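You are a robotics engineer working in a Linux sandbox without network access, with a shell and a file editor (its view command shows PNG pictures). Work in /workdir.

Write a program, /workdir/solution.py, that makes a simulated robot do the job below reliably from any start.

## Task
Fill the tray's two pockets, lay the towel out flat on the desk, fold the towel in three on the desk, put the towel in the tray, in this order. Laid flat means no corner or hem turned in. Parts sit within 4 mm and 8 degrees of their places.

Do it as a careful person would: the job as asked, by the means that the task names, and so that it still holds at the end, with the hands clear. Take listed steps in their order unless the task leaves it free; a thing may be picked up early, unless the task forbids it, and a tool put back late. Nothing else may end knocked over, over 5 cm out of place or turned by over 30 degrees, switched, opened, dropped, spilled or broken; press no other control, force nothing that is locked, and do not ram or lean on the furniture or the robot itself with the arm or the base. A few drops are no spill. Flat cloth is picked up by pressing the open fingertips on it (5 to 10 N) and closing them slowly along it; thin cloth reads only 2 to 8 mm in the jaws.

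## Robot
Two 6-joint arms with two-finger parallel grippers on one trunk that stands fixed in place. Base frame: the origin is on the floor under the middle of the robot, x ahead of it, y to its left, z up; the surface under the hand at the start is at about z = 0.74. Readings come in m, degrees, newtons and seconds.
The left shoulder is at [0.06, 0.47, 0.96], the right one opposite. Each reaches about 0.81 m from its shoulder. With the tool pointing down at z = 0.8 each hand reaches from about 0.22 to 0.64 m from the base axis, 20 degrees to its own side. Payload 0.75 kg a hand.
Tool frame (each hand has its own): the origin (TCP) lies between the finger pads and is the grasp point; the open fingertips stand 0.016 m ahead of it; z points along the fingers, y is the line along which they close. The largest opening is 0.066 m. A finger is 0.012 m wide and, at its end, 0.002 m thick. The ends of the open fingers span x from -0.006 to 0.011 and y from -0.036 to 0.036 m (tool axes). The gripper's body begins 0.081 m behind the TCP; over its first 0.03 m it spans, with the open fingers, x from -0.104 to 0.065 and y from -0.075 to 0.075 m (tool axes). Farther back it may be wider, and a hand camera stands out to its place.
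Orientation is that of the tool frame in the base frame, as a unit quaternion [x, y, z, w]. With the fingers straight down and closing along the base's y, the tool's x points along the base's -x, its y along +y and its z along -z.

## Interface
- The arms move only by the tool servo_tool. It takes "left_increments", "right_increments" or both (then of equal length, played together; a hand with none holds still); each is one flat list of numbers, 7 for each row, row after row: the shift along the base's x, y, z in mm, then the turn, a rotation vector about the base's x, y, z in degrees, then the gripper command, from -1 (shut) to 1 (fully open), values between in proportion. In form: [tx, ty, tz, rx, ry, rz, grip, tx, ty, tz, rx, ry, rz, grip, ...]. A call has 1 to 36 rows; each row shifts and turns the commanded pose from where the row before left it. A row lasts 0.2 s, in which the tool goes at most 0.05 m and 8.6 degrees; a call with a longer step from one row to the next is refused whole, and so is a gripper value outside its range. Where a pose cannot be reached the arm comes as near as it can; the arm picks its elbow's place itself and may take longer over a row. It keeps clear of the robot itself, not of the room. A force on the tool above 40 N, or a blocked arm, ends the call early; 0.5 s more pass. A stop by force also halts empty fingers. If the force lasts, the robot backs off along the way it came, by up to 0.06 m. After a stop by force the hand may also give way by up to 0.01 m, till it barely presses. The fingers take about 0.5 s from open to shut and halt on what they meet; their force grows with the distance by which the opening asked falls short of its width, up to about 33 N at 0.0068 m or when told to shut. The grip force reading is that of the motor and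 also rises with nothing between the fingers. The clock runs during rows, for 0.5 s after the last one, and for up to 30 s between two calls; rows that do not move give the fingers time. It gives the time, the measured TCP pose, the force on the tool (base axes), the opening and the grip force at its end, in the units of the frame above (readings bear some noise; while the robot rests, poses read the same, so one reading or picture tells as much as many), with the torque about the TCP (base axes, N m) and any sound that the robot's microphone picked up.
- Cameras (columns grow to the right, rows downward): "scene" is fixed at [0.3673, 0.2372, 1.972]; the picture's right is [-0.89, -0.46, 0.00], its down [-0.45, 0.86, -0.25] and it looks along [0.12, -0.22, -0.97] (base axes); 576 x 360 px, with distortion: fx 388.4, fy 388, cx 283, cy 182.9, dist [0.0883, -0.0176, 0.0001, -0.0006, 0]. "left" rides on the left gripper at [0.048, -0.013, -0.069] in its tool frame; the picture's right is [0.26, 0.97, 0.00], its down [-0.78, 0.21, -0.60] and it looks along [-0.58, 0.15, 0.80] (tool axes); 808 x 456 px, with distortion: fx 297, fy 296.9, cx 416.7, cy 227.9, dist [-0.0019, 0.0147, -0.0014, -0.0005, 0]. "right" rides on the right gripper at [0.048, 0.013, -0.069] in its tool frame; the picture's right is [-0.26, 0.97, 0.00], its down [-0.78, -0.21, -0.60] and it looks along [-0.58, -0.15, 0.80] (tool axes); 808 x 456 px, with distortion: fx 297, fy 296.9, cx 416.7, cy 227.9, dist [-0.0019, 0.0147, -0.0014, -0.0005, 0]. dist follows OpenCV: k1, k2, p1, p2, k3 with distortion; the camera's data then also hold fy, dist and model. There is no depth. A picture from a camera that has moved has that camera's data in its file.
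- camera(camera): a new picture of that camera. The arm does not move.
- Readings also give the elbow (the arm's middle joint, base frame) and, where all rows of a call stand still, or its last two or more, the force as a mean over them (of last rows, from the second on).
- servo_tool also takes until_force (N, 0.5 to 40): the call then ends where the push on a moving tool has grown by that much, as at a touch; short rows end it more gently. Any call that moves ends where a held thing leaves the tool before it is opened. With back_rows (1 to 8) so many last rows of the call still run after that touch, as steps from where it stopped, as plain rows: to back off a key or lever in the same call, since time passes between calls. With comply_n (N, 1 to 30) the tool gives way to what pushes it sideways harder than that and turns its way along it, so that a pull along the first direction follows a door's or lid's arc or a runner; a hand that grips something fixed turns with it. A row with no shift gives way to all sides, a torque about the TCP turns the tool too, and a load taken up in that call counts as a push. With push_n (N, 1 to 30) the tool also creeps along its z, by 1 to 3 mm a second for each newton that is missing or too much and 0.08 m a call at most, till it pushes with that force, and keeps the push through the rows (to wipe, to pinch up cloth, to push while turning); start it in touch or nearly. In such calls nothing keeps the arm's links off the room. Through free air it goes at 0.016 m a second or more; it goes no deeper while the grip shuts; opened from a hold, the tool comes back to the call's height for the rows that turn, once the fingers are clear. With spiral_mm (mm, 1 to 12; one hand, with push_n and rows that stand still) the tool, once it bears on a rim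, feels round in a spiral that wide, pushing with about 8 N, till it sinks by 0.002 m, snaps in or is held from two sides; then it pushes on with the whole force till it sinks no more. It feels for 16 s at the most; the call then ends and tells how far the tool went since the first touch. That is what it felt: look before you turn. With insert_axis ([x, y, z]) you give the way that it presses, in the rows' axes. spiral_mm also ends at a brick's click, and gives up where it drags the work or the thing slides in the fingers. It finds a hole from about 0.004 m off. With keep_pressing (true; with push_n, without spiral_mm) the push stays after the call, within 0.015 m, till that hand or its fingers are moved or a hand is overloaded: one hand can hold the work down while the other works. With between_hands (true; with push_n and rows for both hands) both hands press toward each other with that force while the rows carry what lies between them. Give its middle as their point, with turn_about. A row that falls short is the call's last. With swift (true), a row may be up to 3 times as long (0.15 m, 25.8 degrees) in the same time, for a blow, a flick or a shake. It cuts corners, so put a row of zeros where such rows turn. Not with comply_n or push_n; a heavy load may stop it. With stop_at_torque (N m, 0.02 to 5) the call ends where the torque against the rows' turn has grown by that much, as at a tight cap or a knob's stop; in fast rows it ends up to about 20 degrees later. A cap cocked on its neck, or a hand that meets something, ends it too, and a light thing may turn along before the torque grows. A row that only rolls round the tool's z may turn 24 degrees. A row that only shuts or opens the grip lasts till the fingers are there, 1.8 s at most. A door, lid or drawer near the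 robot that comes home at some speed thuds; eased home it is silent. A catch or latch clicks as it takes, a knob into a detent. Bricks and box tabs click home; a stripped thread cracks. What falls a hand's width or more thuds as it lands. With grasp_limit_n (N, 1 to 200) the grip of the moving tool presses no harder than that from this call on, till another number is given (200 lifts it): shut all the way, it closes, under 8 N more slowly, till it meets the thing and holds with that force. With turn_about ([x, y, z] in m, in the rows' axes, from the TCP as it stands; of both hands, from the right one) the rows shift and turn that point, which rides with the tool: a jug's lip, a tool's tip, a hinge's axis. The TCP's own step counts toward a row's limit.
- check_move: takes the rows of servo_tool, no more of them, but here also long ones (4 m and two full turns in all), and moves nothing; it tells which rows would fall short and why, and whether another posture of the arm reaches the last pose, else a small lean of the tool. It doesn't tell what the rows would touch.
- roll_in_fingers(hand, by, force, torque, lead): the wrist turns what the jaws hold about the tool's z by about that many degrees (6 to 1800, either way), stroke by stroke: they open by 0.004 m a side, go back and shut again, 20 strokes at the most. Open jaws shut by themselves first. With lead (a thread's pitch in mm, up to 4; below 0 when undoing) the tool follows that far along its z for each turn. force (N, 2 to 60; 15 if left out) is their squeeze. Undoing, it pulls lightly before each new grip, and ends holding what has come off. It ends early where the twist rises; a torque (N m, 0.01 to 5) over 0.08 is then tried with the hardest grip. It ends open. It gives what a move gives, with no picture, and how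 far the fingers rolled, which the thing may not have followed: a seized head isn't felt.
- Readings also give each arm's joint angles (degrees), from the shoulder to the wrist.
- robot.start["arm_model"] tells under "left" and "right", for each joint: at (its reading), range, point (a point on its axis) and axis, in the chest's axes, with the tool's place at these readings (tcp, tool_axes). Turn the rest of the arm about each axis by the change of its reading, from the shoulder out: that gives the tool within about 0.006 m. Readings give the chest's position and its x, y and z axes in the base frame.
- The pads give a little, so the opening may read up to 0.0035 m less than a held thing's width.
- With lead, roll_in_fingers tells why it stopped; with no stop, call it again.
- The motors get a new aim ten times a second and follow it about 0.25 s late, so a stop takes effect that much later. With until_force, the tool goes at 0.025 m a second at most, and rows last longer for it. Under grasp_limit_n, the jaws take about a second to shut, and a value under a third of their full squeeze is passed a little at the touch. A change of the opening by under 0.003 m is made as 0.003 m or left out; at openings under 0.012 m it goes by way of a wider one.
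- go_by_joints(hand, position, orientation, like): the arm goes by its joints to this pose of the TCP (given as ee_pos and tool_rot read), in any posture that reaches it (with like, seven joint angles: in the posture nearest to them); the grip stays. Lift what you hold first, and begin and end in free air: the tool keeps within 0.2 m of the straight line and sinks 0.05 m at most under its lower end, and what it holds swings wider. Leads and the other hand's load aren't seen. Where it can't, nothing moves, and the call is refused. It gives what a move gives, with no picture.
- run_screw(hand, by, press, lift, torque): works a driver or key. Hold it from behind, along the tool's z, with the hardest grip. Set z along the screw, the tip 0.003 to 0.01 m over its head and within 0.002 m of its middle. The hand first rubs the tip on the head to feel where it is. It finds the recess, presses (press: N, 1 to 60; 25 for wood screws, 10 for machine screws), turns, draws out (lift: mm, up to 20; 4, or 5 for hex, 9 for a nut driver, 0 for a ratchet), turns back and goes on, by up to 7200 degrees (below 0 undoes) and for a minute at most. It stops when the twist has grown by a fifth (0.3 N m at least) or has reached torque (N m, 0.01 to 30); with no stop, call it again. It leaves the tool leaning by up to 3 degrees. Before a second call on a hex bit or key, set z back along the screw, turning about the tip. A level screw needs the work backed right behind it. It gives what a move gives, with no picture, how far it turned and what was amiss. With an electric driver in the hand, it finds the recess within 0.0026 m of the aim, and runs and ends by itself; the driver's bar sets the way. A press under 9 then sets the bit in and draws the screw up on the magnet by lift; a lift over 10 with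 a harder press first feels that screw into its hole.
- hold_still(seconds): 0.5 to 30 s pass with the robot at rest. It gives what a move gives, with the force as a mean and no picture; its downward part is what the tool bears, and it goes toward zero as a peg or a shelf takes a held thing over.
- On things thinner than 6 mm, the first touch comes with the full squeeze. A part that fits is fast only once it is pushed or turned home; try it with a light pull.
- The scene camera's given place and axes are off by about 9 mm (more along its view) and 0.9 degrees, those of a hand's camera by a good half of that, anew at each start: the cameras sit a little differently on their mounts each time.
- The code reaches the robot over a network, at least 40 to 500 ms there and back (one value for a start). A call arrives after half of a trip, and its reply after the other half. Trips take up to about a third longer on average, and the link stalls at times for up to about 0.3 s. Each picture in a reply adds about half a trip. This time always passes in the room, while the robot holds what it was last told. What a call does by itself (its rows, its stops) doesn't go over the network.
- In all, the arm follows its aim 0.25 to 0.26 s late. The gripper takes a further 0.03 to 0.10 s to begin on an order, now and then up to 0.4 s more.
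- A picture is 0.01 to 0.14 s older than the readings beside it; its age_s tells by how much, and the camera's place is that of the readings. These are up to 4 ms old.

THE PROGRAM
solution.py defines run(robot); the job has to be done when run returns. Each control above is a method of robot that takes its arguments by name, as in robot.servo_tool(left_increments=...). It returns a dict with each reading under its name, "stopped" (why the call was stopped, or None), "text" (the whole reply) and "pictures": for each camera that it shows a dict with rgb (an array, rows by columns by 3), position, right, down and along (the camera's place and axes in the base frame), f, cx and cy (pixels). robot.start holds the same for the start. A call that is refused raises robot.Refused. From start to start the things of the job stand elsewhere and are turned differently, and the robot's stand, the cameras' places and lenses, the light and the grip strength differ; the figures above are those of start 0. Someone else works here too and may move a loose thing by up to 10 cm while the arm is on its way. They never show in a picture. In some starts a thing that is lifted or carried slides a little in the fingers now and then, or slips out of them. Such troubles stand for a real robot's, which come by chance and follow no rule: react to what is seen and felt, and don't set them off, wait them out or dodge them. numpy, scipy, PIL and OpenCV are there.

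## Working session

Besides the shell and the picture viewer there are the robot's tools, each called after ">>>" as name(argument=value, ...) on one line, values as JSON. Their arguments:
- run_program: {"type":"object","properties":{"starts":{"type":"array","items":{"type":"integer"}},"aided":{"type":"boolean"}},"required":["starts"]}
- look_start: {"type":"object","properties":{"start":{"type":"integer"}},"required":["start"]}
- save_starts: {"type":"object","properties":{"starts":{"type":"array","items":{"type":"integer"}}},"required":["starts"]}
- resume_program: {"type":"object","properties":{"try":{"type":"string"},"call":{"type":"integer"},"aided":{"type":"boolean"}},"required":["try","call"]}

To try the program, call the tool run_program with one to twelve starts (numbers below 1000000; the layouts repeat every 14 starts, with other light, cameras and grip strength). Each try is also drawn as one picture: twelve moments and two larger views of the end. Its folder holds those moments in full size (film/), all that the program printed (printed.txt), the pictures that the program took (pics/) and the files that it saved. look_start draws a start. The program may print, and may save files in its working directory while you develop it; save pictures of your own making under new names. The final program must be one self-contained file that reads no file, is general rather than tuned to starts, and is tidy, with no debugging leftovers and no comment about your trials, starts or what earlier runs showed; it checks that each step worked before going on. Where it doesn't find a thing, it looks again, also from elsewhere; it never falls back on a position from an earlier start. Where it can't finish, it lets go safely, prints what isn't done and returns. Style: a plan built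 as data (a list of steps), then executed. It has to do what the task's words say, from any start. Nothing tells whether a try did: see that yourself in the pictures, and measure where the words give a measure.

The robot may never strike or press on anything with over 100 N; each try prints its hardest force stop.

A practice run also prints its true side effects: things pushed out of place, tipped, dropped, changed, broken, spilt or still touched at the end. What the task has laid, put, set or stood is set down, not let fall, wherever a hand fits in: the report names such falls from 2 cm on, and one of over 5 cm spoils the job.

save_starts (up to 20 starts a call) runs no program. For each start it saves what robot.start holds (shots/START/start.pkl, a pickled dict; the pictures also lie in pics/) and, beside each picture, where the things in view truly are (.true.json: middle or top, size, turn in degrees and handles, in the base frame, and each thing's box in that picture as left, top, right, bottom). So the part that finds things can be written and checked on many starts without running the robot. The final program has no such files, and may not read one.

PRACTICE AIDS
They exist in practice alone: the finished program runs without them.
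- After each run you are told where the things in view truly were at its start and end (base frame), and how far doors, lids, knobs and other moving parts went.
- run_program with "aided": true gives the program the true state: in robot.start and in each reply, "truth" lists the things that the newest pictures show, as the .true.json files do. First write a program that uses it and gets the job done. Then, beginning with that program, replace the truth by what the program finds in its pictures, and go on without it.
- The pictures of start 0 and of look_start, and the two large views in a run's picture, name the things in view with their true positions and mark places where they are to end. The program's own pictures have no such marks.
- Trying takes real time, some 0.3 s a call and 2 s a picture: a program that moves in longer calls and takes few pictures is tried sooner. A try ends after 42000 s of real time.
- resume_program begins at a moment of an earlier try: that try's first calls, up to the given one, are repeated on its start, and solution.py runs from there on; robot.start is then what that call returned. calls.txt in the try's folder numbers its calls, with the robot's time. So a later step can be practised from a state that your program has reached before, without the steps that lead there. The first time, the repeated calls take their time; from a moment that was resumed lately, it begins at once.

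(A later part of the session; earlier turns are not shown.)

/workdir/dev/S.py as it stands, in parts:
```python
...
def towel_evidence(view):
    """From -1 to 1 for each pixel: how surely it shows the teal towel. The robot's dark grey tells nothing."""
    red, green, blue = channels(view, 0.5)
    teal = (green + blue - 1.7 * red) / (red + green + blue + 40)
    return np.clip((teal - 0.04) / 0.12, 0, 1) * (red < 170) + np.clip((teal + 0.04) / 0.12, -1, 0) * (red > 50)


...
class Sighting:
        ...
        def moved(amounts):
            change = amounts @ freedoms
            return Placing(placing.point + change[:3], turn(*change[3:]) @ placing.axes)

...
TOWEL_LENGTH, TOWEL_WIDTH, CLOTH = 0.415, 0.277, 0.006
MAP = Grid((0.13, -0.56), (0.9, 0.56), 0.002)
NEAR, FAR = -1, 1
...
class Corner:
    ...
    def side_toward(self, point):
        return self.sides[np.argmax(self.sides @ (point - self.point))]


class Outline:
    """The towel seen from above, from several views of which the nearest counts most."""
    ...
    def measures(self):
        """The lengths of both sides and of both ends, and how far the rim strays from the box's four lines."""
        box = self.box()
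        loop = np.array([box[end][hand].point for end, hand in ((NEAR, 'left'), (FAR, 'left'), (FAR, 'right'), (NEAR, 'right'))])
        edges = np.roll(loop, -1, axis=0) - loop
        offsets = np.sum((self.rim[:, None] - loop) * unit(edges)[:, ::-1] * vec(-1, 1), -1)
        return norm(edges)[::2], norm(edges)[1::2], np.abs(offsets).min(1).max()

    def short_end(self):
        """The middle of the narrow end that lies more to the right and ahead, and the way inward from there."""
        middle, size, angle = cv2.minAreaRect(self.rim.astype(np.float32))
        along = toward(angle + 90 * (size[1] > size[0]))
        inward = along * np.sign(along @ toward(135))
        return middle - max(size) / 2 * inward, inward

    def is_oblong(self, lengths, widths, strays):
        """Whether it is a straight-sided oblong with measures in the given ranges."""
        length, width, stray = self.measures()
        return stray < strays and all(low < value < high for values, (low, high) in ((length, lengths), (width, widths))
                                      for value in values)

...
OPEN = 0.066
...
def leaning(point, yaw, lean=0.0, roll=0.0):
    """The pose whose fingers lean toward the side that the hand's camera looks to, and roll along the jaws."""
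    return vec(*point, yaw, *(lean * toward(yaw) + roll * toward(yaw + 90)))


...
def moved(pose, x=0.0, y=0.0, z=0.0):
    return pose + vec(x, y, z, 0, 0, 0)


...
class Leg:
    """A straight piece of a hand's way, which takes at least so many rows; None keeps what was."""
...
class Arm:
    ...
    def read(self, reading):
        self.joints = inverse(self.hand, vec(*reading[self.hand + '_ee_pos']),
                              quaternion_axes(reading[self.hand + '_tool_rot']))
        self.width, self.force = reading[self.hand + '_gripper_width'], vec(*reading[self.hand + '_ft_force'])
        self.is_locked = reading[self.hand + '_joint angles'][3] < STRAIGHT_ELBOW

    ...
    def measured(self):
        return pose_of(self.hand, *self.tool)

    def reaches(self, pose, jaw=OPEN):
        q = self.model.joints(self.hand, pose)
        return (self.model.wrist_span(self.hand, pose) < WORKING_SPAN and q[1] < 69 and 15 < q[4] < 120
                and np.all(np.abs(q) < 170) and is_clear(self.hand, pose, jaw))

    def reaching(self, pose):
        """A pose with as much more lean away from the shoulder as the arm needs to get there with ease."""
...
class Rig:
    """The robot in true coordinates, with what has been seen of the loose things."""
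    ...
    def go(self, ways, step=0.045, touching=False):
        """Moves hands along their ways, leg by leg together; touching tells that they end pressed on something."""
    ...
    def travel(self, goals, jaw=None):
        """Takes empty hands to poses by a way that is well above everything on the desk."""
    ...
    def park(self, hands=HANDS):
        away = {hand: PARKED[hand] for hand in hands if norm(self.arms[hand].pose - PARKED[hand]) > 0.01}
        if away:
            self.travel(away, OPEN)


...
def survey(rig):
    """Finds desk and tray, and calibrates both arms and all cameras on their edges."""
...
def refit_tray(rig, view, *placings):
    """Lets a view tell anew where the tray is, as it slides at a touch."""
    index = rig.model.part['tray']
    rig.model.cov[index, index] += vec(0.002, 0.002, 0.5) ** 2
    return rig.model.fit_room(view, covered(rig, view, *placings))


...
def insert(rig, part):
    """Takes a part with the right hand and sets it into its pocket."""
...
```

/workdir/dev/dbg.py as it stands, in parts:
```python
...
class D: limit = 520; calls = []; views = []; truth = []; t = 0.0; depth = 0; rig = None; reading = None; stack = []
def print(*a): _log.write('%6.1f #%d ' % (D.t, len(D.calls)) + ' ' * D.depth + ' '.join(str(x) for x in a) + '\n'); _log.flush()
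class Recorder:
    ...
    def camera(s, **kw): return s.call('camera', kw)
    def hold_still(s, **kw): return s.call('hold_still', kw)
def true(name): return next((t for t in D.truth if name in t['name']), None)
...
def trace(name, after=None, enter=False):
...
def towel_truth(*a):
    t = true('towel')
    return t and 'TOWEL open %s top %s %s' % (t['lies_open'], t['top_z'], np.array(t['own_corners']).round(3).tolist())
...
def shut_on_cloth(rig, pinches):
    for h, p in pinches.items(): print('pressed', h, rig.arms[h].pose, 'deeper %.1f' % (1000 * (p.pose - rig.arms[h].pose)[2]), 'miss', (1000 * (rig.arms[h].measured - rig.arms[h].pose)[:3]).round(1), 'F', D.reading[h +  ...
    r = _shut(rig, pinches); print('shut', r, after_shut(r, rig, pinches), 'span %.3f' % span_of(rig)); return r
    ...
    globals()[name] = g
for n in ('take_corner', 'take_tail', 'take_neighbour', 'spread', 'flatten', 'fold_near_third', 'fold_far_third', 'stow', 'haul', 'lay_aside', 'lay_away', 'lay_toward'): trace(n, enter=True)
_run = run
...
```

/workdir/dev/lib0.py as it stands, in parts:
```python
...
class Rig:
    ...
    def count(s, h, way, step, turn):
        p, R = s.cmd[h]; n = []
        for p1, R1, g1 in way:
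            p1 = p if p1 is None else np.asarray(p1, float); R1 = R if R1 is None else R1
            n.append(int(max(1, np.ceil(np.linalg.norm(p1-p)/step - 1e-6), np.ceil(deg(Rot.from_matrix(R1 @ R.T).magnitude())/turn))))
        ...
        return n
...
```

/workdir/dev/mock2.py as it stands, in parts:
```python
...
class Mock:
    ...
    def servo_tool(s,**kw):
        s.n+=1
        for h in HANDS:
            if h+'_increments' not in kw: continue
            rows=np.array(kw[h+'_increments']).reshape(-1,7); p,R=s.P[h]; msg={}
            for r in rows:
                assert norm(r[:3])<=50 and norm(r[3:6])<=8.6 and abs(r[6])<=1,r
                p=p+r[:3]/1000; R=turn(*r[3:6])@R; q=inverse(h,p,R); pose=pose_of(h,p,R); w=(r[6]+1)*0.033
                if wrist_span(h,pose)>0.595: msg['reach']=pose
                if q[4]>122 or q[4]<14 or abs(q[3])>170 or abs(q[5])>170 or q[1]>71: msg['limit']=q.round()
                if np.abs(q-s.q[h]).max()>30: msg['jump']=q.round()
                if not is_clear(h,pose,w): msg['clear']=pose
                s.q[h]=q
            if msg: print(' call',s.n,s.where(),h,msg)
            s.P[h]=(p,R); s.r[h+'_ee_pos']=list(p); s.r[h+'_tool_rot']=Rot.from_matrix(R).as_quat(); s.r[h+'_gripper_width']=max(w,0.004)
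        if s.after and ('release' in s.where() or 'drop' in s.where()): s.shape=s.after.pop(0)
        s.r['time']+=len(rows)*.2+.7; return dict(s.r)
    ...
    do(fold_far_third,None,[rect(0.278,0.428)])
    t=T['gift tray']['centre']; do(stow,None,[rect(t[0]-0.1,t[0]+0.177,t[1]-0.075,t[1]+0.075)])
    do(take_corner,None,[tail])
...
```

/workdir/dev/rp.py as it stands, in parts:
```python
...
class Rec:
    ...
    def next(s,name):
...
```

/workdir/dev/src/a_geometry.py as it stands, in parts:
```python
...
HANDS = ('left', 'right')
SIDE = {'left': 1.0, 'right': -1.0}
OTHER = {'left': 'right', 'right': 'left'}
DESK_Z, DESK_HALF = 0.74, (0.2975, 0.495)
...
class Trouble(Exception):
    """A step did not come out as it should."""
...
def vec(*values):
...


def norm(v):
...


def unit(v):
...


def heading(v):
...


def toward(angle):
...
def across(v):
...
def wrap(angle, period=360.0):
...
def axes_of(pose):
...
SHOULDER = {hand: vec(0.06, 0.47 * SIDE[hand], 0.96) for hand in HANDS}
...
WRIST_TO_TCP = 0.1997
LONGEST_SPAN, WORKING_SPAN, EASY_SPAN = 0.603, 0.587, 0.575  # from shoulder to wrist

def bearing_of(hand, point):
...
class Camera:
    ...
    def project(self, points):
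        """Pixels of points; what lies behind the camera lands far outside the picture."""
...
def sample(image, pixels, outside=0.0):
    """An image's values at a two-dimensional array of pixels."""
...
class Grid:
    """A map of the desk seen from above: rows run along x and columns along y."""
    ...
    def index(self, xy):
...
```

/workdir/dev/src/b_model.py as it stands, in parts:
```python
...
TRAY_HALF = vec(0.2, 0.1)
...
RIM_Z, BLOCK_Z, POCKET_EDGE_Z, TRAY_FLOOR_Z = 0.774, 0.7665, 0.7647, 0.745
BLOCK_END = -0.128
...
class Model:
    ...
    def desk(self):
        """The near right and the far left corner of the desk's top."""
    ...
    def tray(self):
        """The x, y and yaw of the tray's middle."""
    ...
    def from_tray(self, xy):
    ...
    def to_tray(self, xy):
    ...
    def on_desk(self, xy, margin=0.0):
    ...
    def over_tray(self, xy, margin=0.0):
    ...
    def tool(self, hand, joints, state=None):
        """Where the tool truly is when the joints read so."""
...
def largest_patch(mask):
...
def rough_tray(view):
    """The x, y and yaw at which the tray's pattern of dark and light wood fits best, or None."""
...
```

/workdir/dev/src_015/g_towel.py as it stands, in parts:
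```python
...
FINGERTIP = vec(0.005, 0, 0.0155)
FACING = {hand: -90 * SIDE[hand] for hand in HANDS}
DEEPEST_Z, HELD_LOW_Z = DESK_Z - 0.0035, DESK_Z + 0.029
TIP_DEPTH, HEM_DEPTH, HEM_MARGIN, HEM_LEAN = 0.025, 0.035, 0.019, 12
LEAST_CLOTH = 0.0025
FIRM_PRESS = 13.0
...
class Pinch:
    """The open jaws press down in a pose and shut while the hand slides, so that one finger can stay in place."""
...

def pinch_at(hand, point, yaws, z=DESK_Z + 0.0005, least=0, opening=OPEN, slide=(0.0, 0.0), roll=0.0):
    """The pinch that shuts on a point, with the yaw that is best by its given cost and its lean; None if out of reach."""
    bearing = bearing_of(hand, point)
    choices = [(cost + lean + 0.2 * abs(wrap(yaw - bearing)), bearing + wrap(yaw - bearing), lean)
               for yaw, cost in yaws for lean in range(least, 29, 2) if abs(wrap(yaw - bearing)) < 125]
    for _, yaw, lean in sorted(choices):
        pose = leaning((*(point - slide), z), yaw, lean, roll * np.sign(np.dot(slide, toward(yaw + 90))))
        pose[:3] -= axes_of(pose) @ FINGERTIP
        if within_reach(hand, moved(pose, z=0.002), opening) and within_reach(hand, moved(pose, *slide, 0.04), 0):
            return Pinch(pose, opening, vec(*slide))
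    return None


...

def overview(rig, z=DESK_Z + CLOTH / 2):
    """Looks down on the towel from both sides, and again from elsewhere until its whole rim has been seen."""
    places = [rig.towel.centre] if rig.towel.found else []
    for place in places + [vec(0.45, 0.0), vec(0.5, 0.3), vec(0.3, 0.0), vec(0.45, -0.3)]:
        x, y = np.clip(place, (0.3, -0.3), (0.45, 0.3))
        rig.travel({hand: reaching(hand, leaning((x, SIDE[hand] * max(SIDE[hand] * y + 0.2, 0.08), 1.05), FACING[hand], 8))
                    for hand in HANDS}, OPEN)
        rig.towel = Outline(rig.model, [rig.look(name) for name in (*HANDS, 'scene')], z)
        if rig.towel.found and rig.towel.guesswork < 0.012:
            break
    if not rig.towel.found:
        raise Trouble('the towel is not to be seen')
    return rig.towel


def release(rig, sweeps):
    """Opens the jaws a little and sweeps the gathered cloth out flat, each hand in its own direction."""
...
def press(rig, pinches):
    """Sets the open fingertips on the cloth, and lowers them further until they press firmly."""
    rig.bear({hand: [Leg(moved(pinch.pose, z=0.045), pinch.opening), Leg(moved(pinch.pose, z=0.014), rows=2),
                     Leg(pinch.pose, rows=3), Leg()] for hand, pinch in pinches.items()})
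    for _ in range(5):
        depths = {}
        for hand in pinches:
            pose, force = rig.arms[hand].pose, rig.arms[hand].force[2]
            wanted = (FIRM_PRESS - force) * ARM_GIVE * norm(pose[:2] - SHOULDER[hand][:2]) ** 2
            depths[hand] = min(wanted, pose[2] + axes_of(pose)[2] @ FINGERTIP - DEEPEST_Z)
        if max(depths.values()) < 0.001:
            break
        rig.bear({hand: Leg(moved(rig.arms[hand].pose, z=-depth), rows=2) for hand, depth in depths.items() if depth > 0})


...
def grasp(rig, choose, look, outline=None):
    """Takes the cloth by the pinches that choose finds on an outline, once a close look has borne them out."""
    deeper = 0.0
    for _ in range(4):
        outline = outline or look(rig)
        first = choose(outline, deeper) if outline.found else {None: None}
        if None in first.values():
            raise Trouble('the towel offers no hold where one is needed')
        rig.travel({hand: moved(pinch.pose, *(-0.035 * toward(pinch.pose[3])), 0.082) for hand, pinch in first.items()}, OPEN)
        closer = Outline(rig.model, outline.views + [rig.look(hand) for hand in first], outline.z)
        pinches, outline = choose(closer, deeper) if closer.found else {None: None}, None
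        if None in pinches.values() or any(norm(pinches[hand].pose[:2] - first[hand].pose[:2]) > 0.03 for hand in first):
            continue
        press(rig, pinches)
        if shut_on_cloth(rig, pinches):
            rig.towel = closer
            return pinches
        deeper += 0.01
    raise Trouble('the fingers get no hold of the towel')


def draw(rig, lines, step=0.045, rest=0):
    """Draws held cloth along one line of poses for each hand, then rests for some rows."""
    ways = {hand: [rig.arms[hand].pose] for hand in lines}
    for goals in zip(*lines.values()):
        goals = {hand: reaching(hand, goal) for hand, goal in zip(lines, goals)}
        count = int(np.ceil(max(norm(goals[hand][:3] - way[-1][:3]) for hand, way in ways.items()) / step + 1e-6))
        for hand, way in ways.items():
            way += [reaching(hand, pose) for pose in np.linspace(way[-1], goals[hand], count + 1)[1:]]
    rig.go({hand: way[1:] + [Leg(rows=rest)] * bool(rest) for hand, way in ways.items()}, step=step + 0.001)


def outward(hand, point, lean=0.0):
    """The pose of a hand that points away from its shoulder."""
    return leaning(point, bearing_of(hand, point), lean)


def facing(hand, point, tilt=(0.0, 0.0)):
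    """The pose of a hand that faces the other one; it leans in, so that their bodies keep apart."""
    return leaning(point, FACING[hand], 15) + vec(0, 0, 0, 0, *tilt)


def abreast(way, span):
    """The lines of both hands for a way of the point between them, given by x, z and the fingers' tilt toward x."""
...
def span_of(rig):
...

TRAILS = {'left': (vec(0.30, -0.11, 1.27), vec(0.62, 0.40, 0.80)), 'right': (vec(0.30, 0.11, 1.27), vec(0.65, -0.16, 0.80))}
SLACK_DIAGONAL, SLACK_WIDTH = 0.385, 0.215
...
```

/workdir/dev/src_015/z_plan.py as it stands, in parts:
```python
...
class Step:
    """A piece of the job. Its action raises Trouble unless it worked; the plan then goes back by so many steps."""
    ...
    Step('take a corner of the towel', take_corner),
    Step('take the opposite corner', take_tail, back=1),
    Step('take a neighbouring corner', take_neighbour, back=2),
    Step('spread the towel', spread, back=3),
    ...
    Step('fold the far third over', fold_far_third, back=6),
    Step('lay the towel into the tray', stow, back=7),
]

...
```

```bash
cd /workdir; python3 - <<'E'
def sub(path, pairs):
    s=open(path).read()
    for a,b in pairs:
        if isinstance(a,tuple):
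            i=s.index(a[0]); j=s.index(a[1],i) if a[1] else len(s)
            s=s[:i]+b+s[j:]
        else:
            assert s.count(a)==1,(path,a,s.count(a))
            s=s.replace(a,b)
    open(path,'w').write(s)
open('dev/sub.py','w').write('''def sub(path, pairs):
    path='/workdir/dev/src/'+path if '/' not in path else path
    s=open(path).read()
    for a,b in pairs:
        if isinstance(a,tuple):
            assert s.count(a[0])==1,(path,a,s.count(a[0]))
            i=s.index(a[0]); j=s.index(a[1],i+1) if a[1] else len(s)
            s=s[:i]+b+s[j:]
        else:
            assert s.count(a)==1,(path,a,s.count(a))
            s=s.replace(a,b)
    open(path,'w').write(s)
''')
sub('dev/src/g_towel.py',[
(('def pinch_at(','def overview('),'''def pinch_at(arm, point, yaws, z=DESK_Z + 0.0005, least=0, opening=OPEN, slide=(0.0, 0.0), roll=0.0):
    """The pinch that shuts on a point, with the yaw that is best by its given cost and its lean; None if out of reach."""
    bearing = bearing_of(arm.hand, point)
    choices = [(cost + lean + 0.2 * abs(wrap(yaw - bearing)), bearing + wrap(yaw - bearing), lean)
               for yaw, cost in yaws for lean in range(least, 33, 2) if abs(wrap(yaw - bearing)) < 125]
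    for _, yaw, lean in sorted(choices):
        pose = leaning((*(point - slide), z), yaw, lean, roll * np.sign(np.dot(slide, toward(yaw + 90))))
        pose[:3] -= axes_of(pose) @ FINGERTIP
        if arm.reaches(moved(pose, z=0.002), opening) and arm.reaches(moved(pose, *slide, 0.04), 0):
            return Pinch(pose, opening, vec(*slide))
    return None


def tip_pinch(arm, corner, deeper=0.0):
    """Gathers a tip from both sides; a narrow one farther in, where there is more cloth."""
    depth = TIP_DEPTH + deeper + 0.02 * (corner.angle < 45)
    yaws = [(heading(corner.inward) + half + off, 0.5 * abs(off)) for half in (0, 180) for off in range(-50, 51, 5)]
    return pinch_at(arm, corner.point + depth * corner.inward, yaws)


def hem_pinch(arm, corner, partner, deeper):
    """Gathers the hem that runs from a corner to its partner: the inner finger stays, the outer one sweeps it in."""
    along = corner.side_toward(partner)
    inward = across(along) * np.sign(across(along) @ corner.inward)
    point = corner.point + HEM_MARGIN * along + (HEM_DEPTH + deeper) * inward
    least = 12 if norm(partner - corner.point) > 0.24 else 22
    pinches = (pinch_at(arm, point, [(heading(along) + off, abs(off)) for off in range(-30, 31, 10)], least=least,
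                        opening=0.05, slide=0.024 * inward, roll=roll) for roll in (5, 1))
    return next(filter(None, pinches), None)


def too_near(outline):
    """By how much the near hem lies too close to the robot for a pinch of the usual depth."""
    return max(NEAREST_HEM - min(corner.point[0] for corner in outline.box()[NEAR].values()), 0.0)


def end_pinches(rig, end):
    """A choice of pinches for both hands, at the two corners of an end that is about as wide as the towel."""
    def choose(outline, deeper):
        corners = outline.box()[end]
        if not 0.19 < norm(corners['left'].point - corners['right'].point) < TOWEL_WIDTH + 0.03:
            return dict.fromkeys(HANDS)
        deeper = too_near(outline) * (end == NEAR)
        return {hand: hem_pinch(arm, corners[hand], corners[OTHER[hand]].point, deeper) for hand, arm in rig.arms.items()}
    return choose


'''),
("TIP_DEPTH, HEM_DEPTH, HEM_MARGIN, HEM_LEAN = 0.025, 0.035, 0.019, 12\n","TIP_DEPTH, HEM_DEPTH, HEM_MARGIN = 0.025, 0.035, 0.019\nNEAREST_HEM = 0.258\n"),
('''        rig.travel({hand: reaching(hand, leaning((x, SIDE[hand] * max(SIDE[hand] * y + 0.2, 0.08), 1.05), FACING[hand], 8))
                    for hand in HANDS}, OPEN)''','''        rig.travel({hand: arm.reaching(leaning((x, SIDE[hand] * max(SIDE[hand] * y + 0.2, 0.08), 1.05), FACING[hand], 8))
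                    for hand, arm in rig.arms.items()}, OPEN)'''),
('''                     Leg(pinch.pose, rows=3), Leg()] for hand, pinch in pinches.items()})
''','''                     Leg(pinch.pose, rows=3), Leg()] for hand, pinch in pinches.items()})
    if any(norm(rig.arms[hand].tool[0][:2] - pinch.pose[:2]) > 0.02 for hand, pinch in pinches.items()):
        raise Trouble('a hand does not get to the towel')
'''),
("rig.travel({hand: moved(pinch.pose, *(-0.035 * toward(pinch.pose[3])), 0.082) for hand, pinch in first.items()}, OPEN)",
 "rig.travel({hand: rig.arms[hand].reaching(moved(pinch.pose, *(-0.035 * toward(pinch.pose[3])), 0.082))\n                    for hand, pinch in first.items()}, OPEN)"),
("goals = {hand: reaching(hand, goal) for hand, goal in zip(lines, goals)}","goals = {hand: rig.arms[hand].reaching(goal) for hand, goal in zip(lines, goals)}"),
("way += [reaching(hand, pose) for","way += [rig.arms[hand].reaching(pose) for"),
(('def outward(','def facing('),''),
(('TRAILS = ',None),'''TRAILS = {'left': (-0.08, 0.35), 'right': (0.09, -0.19)}
TRAIL_HEIGHTS = ((0.0, 1.235), (0.52, 1.135), (0.86, 0.96), (1.0, 0.79))
SLACK_DIAGONAL, SLACK_WIDTH = 0.385, 0.225


def hanging_x(rig):
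    """How near to the robot the towel can hang and still be over the desk."""
    return max(rig.model.desk[0, 0] + 0.03, 0.25)


def trail_line(rig, hand):
    return vec(hanging_x(rig) + 0.02, TRAILS[hand][0]), vec(0.66, TRAILS[hand][1])


def trail(rig, hand, heights):
    """Hangs the towel from one hand and lands it on a slant, so that its lowest corner is dragged out behind."""
    top, end = trail_line(rig, hand)
    start = rig.arms[hand].pose
    rise = [(*(start[:2] + share * (top - start[:2])), max(z, start[2])) for share, z in ((0.3, 1.1), (0.7, 1.28), (1.0, 1.28))]
    draw(rig, {hand: [outward(hand, point) for point in rise]}, rest=4)
    draw(rig, {hand: [outward(hand, (*(top + share * (end - top)), z)) for share, z in heights]})


def drop(rig, hands):
    """Lets go of cloth that is held just above the desk."""
    rig.go({hand: [Leg(jaw=0.045, rows=2), moved(rig.arms[hand].pose, *(-0.002 * rig.arms[hand].pose[4:]), 0.07)] for hand in hands})


def lay_aside(rig, hand):
    rig.park([OTHER[hand]])
    trail(rig, hand, TRAIL_HEIGHTS)
    rig.let_go_at = rig.arms[hand].pose[:2]
    drop(rig, [hand])


def haul(rig, outline):
    """Takes the towel just anywhere and trails it, which opens it and brings a corner within reach."""
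    depth = ndimage.distance_transform_edt(outline.mask) * MAP.cell
    core = MAP.xy[depth >= min(0.035, depth.max())]
    hand = 'left' if outline.centre[1] > -0.05 else 'right'
    point = outline.centre if rig.model.over_tray(outline.centre) else core[np.argmin(norm(core - SHOULDER[hand][:2]))]
    rig.searches['haul'] += 1
    bearing = bearing_of(hand, point)
    pinch = pinch_at(rig.arms[hand], point, [(bearing + 45 * (rig.searches['haul'] % 3 - 1), 0), (bearing, 20)], DESK_Z + 0.02)
    if pinch is None:
        raise Trouble('the towel is out of reach')
    rig.park([OTHER[hand]])
    rig.travel({hand: moved(pinch.pose, z=0.06)}, OPEN)
    press(rig, {hand: pinch})
    if shut_on_cloth(rig, {hand: pinch}):
        lay_aside(rig, hand)


def take_corner(rig):
    """The left hand takes the tip that stands out farthest, if need be after hauling the towel nearer."""
    def choose(outline, deeper):
        origin = outline.centre if rig.let_go_at is None else rig.let_go_at
        corner = outline.corner(norm(outline.rim - origin) - 0.03 * norm(outline.rim - SHOULDER['left'][:2]))
        pinches = (tip_pinch(rig.arms['left'], corner, deeper + more) for more in (0, 0.012, 0.024))
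        return {'left': next(filter(None, pinches), None)}

    for _ in range(4):
        outline = overview(rig)
        is_stack = outline.is_oblong((0.1, 0.33), (0.1, 0.33), 0.02) or rig.model.over_tray(outline.centre)
        if not is_stack and choose(outline, 0.0)['left'] is not None:
            try:
                grasp(rig, choose, overview, outline)
                return
            except Trouble:
                outline = overview(rig)
        haul(rig, outline)
    raise Trouble('no corner of the towel comes within reach')


def peek(hand, point):
    """A way to look at one spot with a free hand while the other holds the towel."""
    def look(rig):
        back = point - 0.06 * toward(bearing_of(hand, point))
        rig.travel({hand: rig.arms[hand].reaching(outward(hand, (*back, 0.98), -8))}, OPEN)
        return Outline(rig.model, [rig.look(hand), rig.look('scene')])
    return look


def take_tail(rig):
    """The right hand takes the corner that trails farthest behind the left one."""
    def choose(outline, deeper):
        return {'right': tip_pinch(rig.arms['right'], outline.corner(outline.rim @ behind), deeper)}

    top, end = trail_line(rig, 'left')
    behind = unit(top - end)
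    rig.park(['right'])
    trail(rig, 'left', TRAIL_HEIGHTS[:-1])
    grasp(rig, choose, peek('right', top - 0.16 * behind))


def take_neighbour(rig):
    """Lays the slack diagonal down; the right hand then changes to the corner next to the left one's."""
    x, span = hanging_x(rig) + 0.02, min(span_of(rig) + 0.04, SLACK_DIAGONAL)

    def lines(*way):
        return {hand: [outward(hand, (x + ahead, SIDE[hand] * span / 2 - 0.055, z), 5) for ahead, z in way] for hand in HANDS}

    lifts = {'left': 0.15, 'right': 0.27}
    draw(rig, {hand: [moved(rig.arms[hand].pose, z=lifts[hand]), *line] for hand, line in lines((0, 1.15)).items()}, rest=5)
    draw(rig, lines((0, 1.08), (0.13, 1.015), (0.22, 0.92), (0.29, 0.815)))
    held = rig.arms['left'].pose
    rig.go({'left': rig.arms['left'].reaching(vec(*held[:4], 0, -25))})
    drop(rig, ['right'])

    def choose(outline, deeper):
        corner = outline.corner(outline.rim @ toward(155))
        fits = 0.14 < norm(corner.point - held[:2]) < 0.3 and 55 < corner.angle < 130
        return {'right': tip_pinch(rig.arms['right'], corner, deeper + 0.005) if fits else None}

    grasp(rig, choose, peek('right', vec(x + 0.13, 0.04)))


def stretch(rig):
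    """Draws the hands apart until the hem between them is nearly straight, or until it holds them back."""
    for _ in range(7):
        asked = rig.arms['left'].pose[1] - rig.arms['right'].pose[1]
        if asked > SLACK_WIDTH - 0.002 or asked - span_of(rig) > 0.011:
            break
        more = min(0.014, SLACK_WIDTH - asked) / 2
        rig.go({hand: Leg(moved(arm.pose, y=SIDE[hand] * more), rows=2) for hand, arm in rig.arms.items()}, touching=True)
    return min(asked, span_of(rig))


def lay_away(rig, span):
    """Hangs the towel by the held hem and lays it down from near to far, so that its free corners come to lie near."""
    x = hanging_x(rig)
    lines = abreast([(0.38, 1.19, 5), (x, 1.19, 0)], span)
    draw(rig, {hand: [moved(rig.arms[hand].pose, z=0.15), *line] for hand, line in lines.items()}, rest=4)
    span = stretch(rig)
    draw(rig, abreast([(x + 0.02, 1.16, 0), (x + 0.14, 1.1, 5), (x + 0.25, 0.98, 5), (x + 0.35, 0.86, 10), (0.66, 0.79, 10)], span))
    drop(rig, HANDS)


def lay_toward(rig, span, x):
    """Hangs the towel by the held hem, lays it down from far to near until the hands are at x, and sweeps the hem out."""
    draw(rig, abreast([(rig.arms['left'].pose[0], 0.95, 0), (0.55, 1.17, 0), (0.705, 1.15, 0)], span), rest=4)
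    draw(rig, abreast([(0.645, 1.115, 0), (x + 0.205, 1.0, 0), (x + 0.065, 0.84, -10), (x, HELD_LOW_Z + 0.001, -20)], span))
    release(rig, {hand: vec(-1, 0.25 * SIDE[hand]) for hand in HANDS})


def spread(rig):
    lay_away(rig, min(span_of(rig), SLACK_WIDTH))


def lies_ready(rig, outline):
    """Whether the towel lies flat on the desk, square before the robot and within reach."""
    left, right = (corner.point for corner in outline.box()[NEAR].values())
    x, y = (left + right) / 2
    return (outline.is_flat and too_near(outline) < 0.005 and np.all(rig.model.on_desk([left, right], 0.001))
            and x < 0.35 and abs(y) < 0.04 and abs(left[0] - right[0]) < 0.03)


def flatten(rig):
    """Takes the near corners and lays the towel down afresh, end for end unless they are clean, until it lies ready."""
    for number in range(9):
        outline = overview(rig)
        if lies_ready(rig, outline):
            return
        if outline.area < 0.5 * TOWEL_LENGTH * TOWEL_WIDTH or number == 8:
            break
        grasp(rig, end_pinches(rig, NEAR), overview, outline)
        left, right = rig.towel.box()[NEAR].values()
        lengths, widths, _ = rig.towel.measures()
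        if left.is_clean and right.is_clean and widths[1] > TOWEL_WIDTH - 0.016 and max(lengths) > 0.315 and number % 4 != 3:
            lay_toward(rig, span_of(rig) - 0.002, max(rig.model.desk[0, 0] + 0.075, 0.328) + too_near(rig.towel))
        else:
            lay_away(rig, span_of(rig) - 0.002)
    raise Trouble('the towel does not lie flat')


# ---------------------------------------------------------------- folding the towel

HALF_FOLDED = 0.292
FOLDED = HALF_FOLDED / 2 + 0.004
STACK_Z = DESK_Z + 2 * CLOTH
FOLD_TILT = -10


def fold_over(rig, landings, direction, reach, layers, angles):
    """Swings the held hem along an arc of a given reach, and lays its corners on their landings."""
    lines = {}
    for hand, landing in landings.items():
        end = landing - HEM_DEPTH * direction + HEM_MARGIN * unit(landings[OTHER[hand]] - landing)
        lines[hand] = [facing(hand, (*(end - reach * (1 + toward(angle)[0]) * direction),
                                     HELD_LOW_Z + layers * CLOTH * angle / 180 + 0.8 * reach * toward(angle)[1]),
                              FOLD_TILT * direction) for angle in angles]
    draw(rig, lines, step=0.03)
    release(rig, dict.fromkeys(HANDS, direction))


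def fold_near_third(rig):
    """Lifts the near end, pulls the far end within reach, and lays the near third over the middle."""
    grasp(rig, end_pinches(rig, NEAR), overview, rig.towel)
    span, aim = span_of(rig) - 0.002, max(rig.model.desk[0, 0] + HALF_FOLDED + 0.025, 0.555)
    draw(rig, abreast([(0.29, 0.85, 0), (aim - 0.31, 0.93, 0)], span), step=0.03, rest=2)
    pulled = Outline(rig.model, [rig.look('scene')])
    far = pulled.rim[(pulled.rim[:, 0] > 0.45) & (np.abs(pulled.rim[:, 1]) < 0.1)]
    far_x = np.median(far[:, 0]) if len(far) else 0.0
    if abs(far_x - aim) > 0.04:
        far_x = aim
    flap = TOWEL_LENGTH - HALF_FOLDED
    landings = {hand: vec(far_x - HALF_FOLDED + flap, SIDE[hand] * (span / 2 + HEM_MARGIN)) for hand in HANDS}
    fold_over(rig, landings, vec(1, 0), flap - HEM_DEPTH + 0.005, 1, (80, 110, 140, 165, 180))
    if not overview(rig).is_oblong(HALF_FOLDED + vec(-0.018, 0.022), TOWEL_WIDTH + vec(-0.015, 0.02), 0.016):
        raise Trouble('the first fold is askew')


def fold_far_third(rig):
    """Lays the far third over the other two."""
    grasp(rig, end_pinches(rig, FAR), overview, rig.towel)
    box = rig.towel.box()
    length = np.mean([box[NEAR][hand].point - box[FAR][hand].point for hand in HANDS], 0)
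    direction = unit(length)
    landings = {hand: box[FAR][hand].point + ((box[NEAR][hand].point - box[FAR][hand].point) @ direction - 0.006) * direction
                for hand in HANDS}
    fold_over(rig, landings, direction, norm(length) / 2 - HEM_DEPTH - 0.003, 2, (35, 60, 90, 120, 150, 180))


def is_folded(outline):
    sizes = (FOLDED + vec(-0.027, 0.022), TOWEL_WIDTH + vec(-0.018, 0.025))
    return outline.found and (outline.is_oblong(*sizes, 0.02) or outline.is_oblong(*sizes[::-1], 0.02))


def check_folds(rig):
    if not is_folded(overview(rig, STACK_Z)):
        raise Trouble('the folds are askew')


# ---------------------------------------------------------------- stowing the towel

END_DEPTH = 0.04
SHOWN = leaning((0.33, -0.15, 1.09), 0)
# The hand's way into the tray: x in the tray's frame, z, the fingers' tilt, and how much of the towel still hangs.
STOWING_WAY = ((-0.1, 1.09, 0, 1.0), (-0.1, 1.02, 0, 1.0), (-0.05, 0.985, 0, 0.85), (0.035, 0.89, 0, 0.45),
               (0.085, 0.815, 10, 0.1), (0.112, 0.784, 12, 0.0))


def view_of_tray(rig):
    """Looks down into the tray, having found it anew if it is not where it was."""
    for _ in range(2):
        above = leaning((*rig.model.from_tray((0.0, 0.0)), 1.05), rig.model.tray[2] - 90, -10)
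        rig.travel({'right': rig.arms['right'].reaching(above)}, OPEN)
        view = rig.look('right')
        if refit_tray(rig, view):
            return view
        survey(rig)
    raise Trouble('the tray is not to be seen')


def hanging_offsets(rig):
    """How far along x the middle of the hanging towel's upper and lower end lie from the right hand."""
    rig.travel({'left': leaning(SHOWN[:3] + vec(0, 0.29, -0.04), -90, 25)}, OPEN)
    view, sheet = rig.look('left'), Grid((0.04, -0.17), (0.36, 0.17), 0.002)
    points = rig.arms['right'].tool[0] + vec(0, 0.015, 0) + sheet.xy @ np.array([(0, 0, -1.0), (1.0, 0, 0)])
    towel = largest_patch(sample(towel_evidence(view) * (1 - view.hidden), view.camera.project(points)) > 0.5)
    rows = np.flatnonzero(towel.sum(1) * sheet.cell > 0.7 * FOLDED)[:-8]
    if len(rows) * sheet.cell < 0.1:
        raise Trouble('the folded towel does not hang from the hand')
    middles = towel[rows] @ sheet.ys / towel[rows].sum(1)
    return np.polyval(np.polyfit(sheet.xs[rows], middles, 1), (0.0, TOWEL_WIDTH - 0.03))


def stow(rig):
    """Takes the folded towel by one end and lays it into the tray from near to far."""
    def choose(outline, deeper):
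        end, inward = outline.short_end()
        return {'right': pinch_at(rig.arms['right'], end + END_DEPTH * inward, [(heading(inward) - 90, 0)], DESK_Z + 0.009,
                                  slide=0.024 * inward, roll=3)}

    model = rig.model
    rig.park(['left'])
    view_of_tray(rig)
    pinch = grasp(rig, choose, lambda rig: overview(rig, STACK_Z), rig.towel)['right']
    start, inward = rig.arms['right'].pose, unit(pinch.slide)
    draw(rig, {'right': [moved(start, *(0.06 * inward), 0.12), moved(start, *(0.08 * inward), 0.29), SHOWN]})
    upper, lower = hanging_offsets(rig)
    line = [vec(*model.from_tray((x, -upper - hanging * (lower - upper))), z, model.tray[2] + 90, *(tilt * toward(model.tray[2])))
            for x, z, tilt, hanging in STOWING_WAY]
    draw(rig, {'right': line[:1]}, step=0.02, rest=6)
    draw(rig, {'right': line[1:]}, step=0.025)
    release(rig, {'right': 0.7 * toward(model.tray[2])})
    if not lies_in_tray(rig):
        raise Trouble('the towel does not lie neatly within the tray')


def lies_in_tray(rig):
    outline = rig.towel = Outline(rig.model, [view_of_tray(rig), rig.look('scene')], TRAY_FLOOR_Z + 2 * CLOTH)
    rim = rig.model.to_tray(outline.rim)
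    return is_folded(outline) and rim[:, 0].min() > BLOCK_END - 0.006 and np.all(np.abs(rim) < TRAY_HALF - 0.002)
'''),
])
sub('dev/src/z_plan.py',[
("take_tail, back=1)","take_tail, back=1, tries=8)"),
("take_neighbour, back=2)","take_neighbour, back=2, tries=10)"),
("    Step('lay the towel into the tray', stow, back=7),\n","    Step('see that the towel is folded in three', check_folds, back=7),\n    Step('lay the towel into the tray', stow, back=1),\n"),
])
E
cat > dev/x3.py <<'E'
_draw = draw
def draw(rig, lines, step=0.045, rest=0):
    _draw(rig, lines, step, rest)
    if D.stack[-1:] == ['take_neighbour'] and rest or D.stack[-1:] == ['stow']:
        rig.look('scene'); print('held at', {h: (a.measured[:3].round(3).tolist(), a.width) for h, a in rig.arms.items()}, towel_truth())
trace('hanging_offsets'); trace('stretch', lambda r, rig: 'asked %.3f F %s %s w %.1f %.1f' % (rig.arms['left'].pose[1] - rig.arms['right'].pose[1], rig.arms['left'].force, rig.arms['right'].force, 1000 * rig.arms['left'].width, 1000 * rig.arms['right'].width))
trace('lies_in_tray', lambda r, rig: 'rim %s %s TRUE %s' % (rig.model.to_tray(rig.towel.rim).min(0), rig.model.to_tray(rig.towel.rim).max(0), (np.array(true('towel')['corners'])[:, :2] - true('gift tray')['centre'][:2]).round(3).tolist()) if true('towel') and rig.towel.found else '')
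E
sed -i "s/    def hold_still(s, \*\*kw): return s.call('hold_still', kw)/&\n    def go_by_joints(s, **kw): print('UNLOCK'); return s.call('go_by_joints', kw)/; s/'fold_far_third', 'stow'/'fold_far_third', 'check_folds', 'stow'/" dev/dbg.py
sed -i "s/if wrist_span(h,pose)>0.595/if rig.model.wrist_span(h,pose)>0.592/; s/^S.refit_tray=.*/&\nS.hanging_offsets=lambda rig: (rig.travel({'left': leaning(SHOWN[:3] + vec(0, 0.29, -0.04), -90, 25)}, OPEN), (0.01,-0.02))[1]/; s/    t=T\['gift tray'\]\['centre'\]; do(stow/    do(check_folds)\n&/" dev/mock2.py
python3 dev/mk.py dbg.py && python3 dev/mock2.py 0 2 4
```

```text
g ok 46 s, cpu 2.5
g ok 25 s, cpu 0.9
g ok 22 s, cpu 1.2
g ok 12 s, cpu 0.1
 call 44 flatten/lay_toward/draw left {'limit': array([  26.,   40.,   51.,   86.,   11., -139.])}
 call 44 flatten/lay_toward/draw right {'limit': array([  26.,   40.,   51.,   86.,   11., -139.])}
 call 45 flatten/lay_toward/draw left {'jump': array([  27.,   37.,   52.,   53.,   15., -105.])}
 call 45 flatten/lay_toward/draw right {'jump': array([  27.,   37.,   52.,   53.,   15., -105.])}
g ok 25 s, cpu 2.4
g ok 18 s, cpu 1.7
g ok 14 s, cpu 0.9
g TROUBLE the folds are askew
g ok 46 s, cpu 1.1
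g ok 47 s, cpu 1.5
g ok 16 s, cpu 0.0
g ok 25 s, cpu 1.7
g ok 14 s, cpu 1.5
g ok 25 s, cpu 0.8
g ok 22 s, cpu 0.8
g ok 14 s, cpu 0.1
 call 34 flatten/lay_toward/draw left {'limit': array([  26.,   40.,   51.,   86.,   11., -139.])}
 call 34 flatten/lay_toward/draw right {'limit': array([  26.,   40.,   51.,   86.,   11., -139.])}
 call 35 flatten/lay_toward/draw left {'jump': array([  27.,   37.,   52.,   53.,   15., -105.])}
 call 35 flatten/lay_toward/draw right {'jump': array([  27.,   37.,   52.,   53.,   15., -105.])}
g ok 25 s, cpu 1.6
g ok 18 s, cpu 1.2
g ok 14 s, cpu 0.6
g TROUBLE the folds are askew
g ok 47 s, cpu 0.8
g ok 49 s, cpu 1.6
g ok 16 s, cpu 0.1
g ok 26 s, cpu 2.0
g ok 14 s, cpu 0.9
g ok 25 s, cpu 0.7
g ok 22 s, cpu 0.8
g ok 14 s, cpu 0.1
 call 34 flatten/lay_toward/draw left {'limit': array([  26.,   40.,   51.,   86.,   11., -139.])}
 call 34 flatten/lay_toward/draw right {'limit': array([  26.,   40.,   51.,   86.,   11., -139.])}
 call 35 flatten/lay_toward/draw left {'jump': array([  27.,   37.,   52.,   53.,   15., -105.])}
 call 35 flatten/lay_toward/draw right {'jump': array([  27.,   37.,   52.,   53.,   15., -105.])}
g ok 25 s, cpu 1.5
g ok 18 s, cpu 1.4
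g ok 14 s, cpu 0.6
g TROUBLE the folds are askew
g ok 47 s, cpu 0.8
g ok 49 s, cpu 1.9
g ok 16 s, cpu 0.0
g ok 26 s, cpu 2.2
```

```bash
cd /workdir; python3 - <<'E'
import sys; sys.path.insert(0,'dev')
from sub import sub
sub('a_geometry.py',[("0.587, 0.575","0.587, 0.578")])
sub('g_towel.py',[
("(0.55, 1.17, 0), (0.705, 1.15, 0)]","(0.55, 1.16, 0), (0.697, 1.14, 0)]"),
("[(0.645, 1.115, 0), (x + 0.205, 1.0, 0)","[(0.645, 1.11, 0), (x + 0.205, 1.0, 0)"),
("too_near(outline) < 0.005 and np.all(rig.model.on_desk([left, right], 0.001))","too_near(outline) < 0.016 and np.all(rig.model.on_desk([left, right], -0.006))"),
("def fold_over(rig, landings, direction, reach, layers, angles):\n    \"\"\"Swings the held hem along an arc of a given reach, and lays its corners on their landings.\"\"\"",
 "def fold_over(rig, landings, direction, depth, reach, layers, angles):\n    \"\"\"Swings a hem that is held at a given depth along an arc of a given reach, and lays its corners on their landings.\"\"\""),
("end = landing - HEM_DEPTH * direction","end = landing - depth * direction"),
("    flap = TOWEL_LENGTH - HALF_FOLDED\n","    flap, depth = TOWEL_LENGTH - HALF_FOLDED, HEM_DEPTH + too_near(rig.towel)\n"),
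("vec(1, 0), flap - HEM_DEPTH + 0.005, 1","vec(1, 0), depth, flap - depth + 0.005, 1"),
("direction, norm(length) / 2 - HEM_DEPTH","direction, HEM_DEPTH, norm(length) / 2 - HEM_DEPTH"),
("max(rig.model.desk[0, 0] + 0.075, 0.328)","max(rig.model.desk[0, 0] + 0.07, 0.325)"),
])
E
sed -i "s/q\[4\]<14 or/q[4]<19 or/" dev/mock2.py
python3 dev/mk.py dbg.py && python3 dev/mock2.py 0 2 13 | grep -v "^g ok"
cat > dev/x_unlock.py <<'E'
def run(robot):
    r = Recorder(robot); rig = Rig(r)
    import builtins
    def show(t): builtins.print(t, D.reading['left_joint angles'], D.reading['left_ee_pos'], D.reading['stopped'])
    arm = rig.arms['left']; rig.park()
    for goal in ((0.42, 0.0, 1.12), (0.6, 0.1, 1.1), (0.45, 0.05, 1.2)):
        try:
            rig.go({'left': arm.reaching(outward('left', goal))}); show('there')
            for k in range(6):
                rig.go({'left': Leg(vec(*arm.pose[:4], *(0.6 * arm.pose[4:])) + vec(0, 0, 0.02, 0, 0, 0), rows=1)}); show('out')
                rig.go({'left': Leg(moved(arm.pose, z=-0.1))}); show('down')
        except Halt as e: builtins.print('HALT', e); show('after')
        rig.park(['left']); show('parked')
    Step('x', survey).action(rig)
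    builtins.print(rig.model.tray)
    for y in (-0.3, -0.4, -0.15):
        rig.park(['left']); rig.travel({'right': leaning((0.42, y, 1.13), -90, -8)}, OPEN); builtins.print(rough_tray(rig.look('right')))
    v = view_of_tray(rig); builtins.print(rig.model.tray)
E
python3 dev/mk.py dbg.py x_unlock.py
```

```text
 call 44 flatten/lay_toward/draw left {'limit': array([ 26.,  39.,  48.,  44.,  18., -97.])}
 call 44 flatten/lay_toward/draw right {'limit': array([ 26.,  39.,  48.,  44.,  18., -97.])}
g TROUBLE the folds are askew
 call 34 flatten/lay_toward/draw left {'limit': array([ 26.,  39.,  49.,  44.,  18., -97.])}
 call 34 flatten/lay_toward/draw right {'limit': array([ 26.,  39.,  49.,  44.,  18., -97.])}
g TROUBLE the folds are askew
 call 43 flatten/lay_toward/draw left {'limit': array([ 26.,  39.,  48.,  44.,  18., -97.])}
 call 43 flatten/lay_toward/draw right {'limit': array([ 26.,  39.,  48.,  44.,  18., -97.])}
g TROUBLE the folds are askew
```

>>> run_program(starts=[50], aided=true)

```text
start 50: the program ran to its end; ended at 97 s after 66 calls; force stops 2, the hardest at 64 N; side effects: none; picture: runs/016_start50/film.png
truly, at the start (base frame, m): bath salts jar middle [0.268, 0.32, 0.773], turned 138.0 degrees; wrapped soap middle [0.344, 0.433, 0.765], turned 58.0 degrees; towel middle [0.458, 0.356, 0.758], its own corners [[0.379, 0.374, 0.743], [0.361, 0.32, 0.744], [0.596, 0.259, 0.743], [0.465, 0.484, 0.743]], 33% lying open; desk top [0.449, 0.01, 0.74], turned -90.0 degrees; tray top [0.428, -0.335, 0.745], turned -90.0 degrees; gift tray middle [0.395, -0.335, 0.757], turned -90.0 degrees
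truly, at the end (base frame, m): bath salts jar middle [0.268, 0.32, 0.773], turned 138.0 degrees; wrapped soap middle [0.344, 0.433, 0.765], turned 58.0 degrees; towel middle [0.458, 0.356, 0.758], its own corners [[0.379, 0.374, 0.743], [0.361, 0.32, 0.744], [0.596, 0.259, 0.743], [0.465, 0.484, 0.743]], 33% lying open; desk top [0.449, 0.01, 0.74], turned -90.0 degrees; tray top [0.428, -0.335, 0.745], turned -90.0 degrees; gift tray middle [0.395, -0.335, 0.757], turned -90.0 degrees
.1027, 1.0856] None
out [34.5, 45.1, 0.0, 14.6, -0.4, 89.5, 0.0] [0.5683, 0.1221, 1.1097] None
down [34.5, 33.8, 0.0, 56.7, -0.5, 60.1, 0.3] [0.5673, 0.1231, 0.9996] None
out [34.5, 46.4, 0.0, 24.7, 0.0, 89.2, 0.2] [0.5624, 0.1243, 1.0323] None
down [34.5, 43.9, 0.0, 50.8, -0.3, 68.0, 0.1] [0.5625, 0.1252, 0.9195] None
out [34.5, 54.8, 0.0, 22.2, -0.1, 90.6, 0.1] [0.5665, 0.1218, 0.9564] None
down [34.5, 53.5, 0.0, 46.3, -0.1, 69.9, 0.1] [0.5608, 0.126, 0.8424] None
out [34.3, 60.9, 0.0, 25.7, -0.1, 85.8, -0.2] [0.5696, 0.1225, 0.8736] None
down [34.2, 64.2, 0.0, 38.2, -0.3, 71.1, -0.2] [0.5662, 0.1267, 0.7736] None
out [34.5, 69.7, 0.0, 24.9, 0.0, 81.5, 0.1] [0.5665, 0.122, 0.7847] None
down [34.4, 69.7, 0.0, 30.5, 0.2, 75.2, -0.3] [0.5658, 0.1225, 0.7563] None
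out [34.4, 70.2, 0.0, 29.1, -0.2, 78.6, 0.2] [0.5602, 0.1282, 0.7575] None
down [34.4, 70.3, 0.0, 28.7, -0.1, 79.0, 0.2] [0.5602, 0.1278, 0.7588] None
parked [-0.7, -22.3, 0.0, 107.4, 0.0, 105.8, -0.9] [0.2621, 0.4723, 1.0897] None
there [47.0, 19.9, 0.0, 48.5, -0.2, 68.2, 0.2] [0.4524, 0.0506, 1.1871] None
out [47.0, 32.3, 0.0, 19.6, 0.2, 100.4, -0.5] [0.4279, 0.0751, 1.1901] None
down [47.0, 17.8, 0.0, 64.7, 0.2, 70.5, -0.7] [0.4256, 0.0773, 1.0887] None
out [47.0, 29.5, 0.0, 38.8, 0.1, 94.2, -0.7] [0.4274, 0.0761, 1.1122] None
down [47.1, 25.4, 0.0, 66.0, 0.0, 73.2, -0.5] [0.4244, 0.0777, 1.0054] None
out [47.1, 30.0, 0.0, 52.6, 0.0, 86.4, -0.5] [0.4257, 0.076, 1.0324] None
down [46.9, 31.4, 0.0, 69.5, 0.1, 69.2, -0.4] [0.4258, 0.0784, 0.9312] None
out [46.9, 34.5, 0.0, 60.9, 0.2, 78.7, -0.6] [0.4272, 0.0766, 0.9462] None
down [47.2, 39.0, 0.0, 71.4, 0.1, 63.6, -0.6] [0.4249, 0.0758, 0.8524] None
out [47.2, 40.3, 0.0, 66.1, 0.1, 70.1, -0.6] [0.4264, 0.0739, 0.8661] None
down [47.1, 47.6, 0.0, 71.6, -0.2, 57.1, 0.0] [0.425, 0.0773, 0.772] None
out [46.8, 47.7, 0.0, 68.2, 0.3, 62.0, -1.0] [0.4279, 0.0763, 0.7868] None
HALT stopped in row 3 (left hand): the force on the tool passed its limit at 64 N (the readings are from after the stop); the commanded pose is now the measured one
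after [46.9, 51.1, 0.0, 68.1, 0.1, 58.1, -2.0] [0.4305, 0.0741, 0.7566] stopped in row 3 (left hand): the force on the tool passed its limit at 64 N (the readings are from after the stop); the commanded pose is now the measured one
parked [-1.7, -21.6, 0.0, 106.8, -0.2, 106.0, -0.9] [0.265, 0.477, 1.09] None
[ 0.399 -0.33   0.032]
[ 0.4   -0.328  0.   ]
[ 0.4   -0.332  0.   ]
[ 0.404 -0.332  0.   ]
[ 0.398 -0.33   0.037]
```

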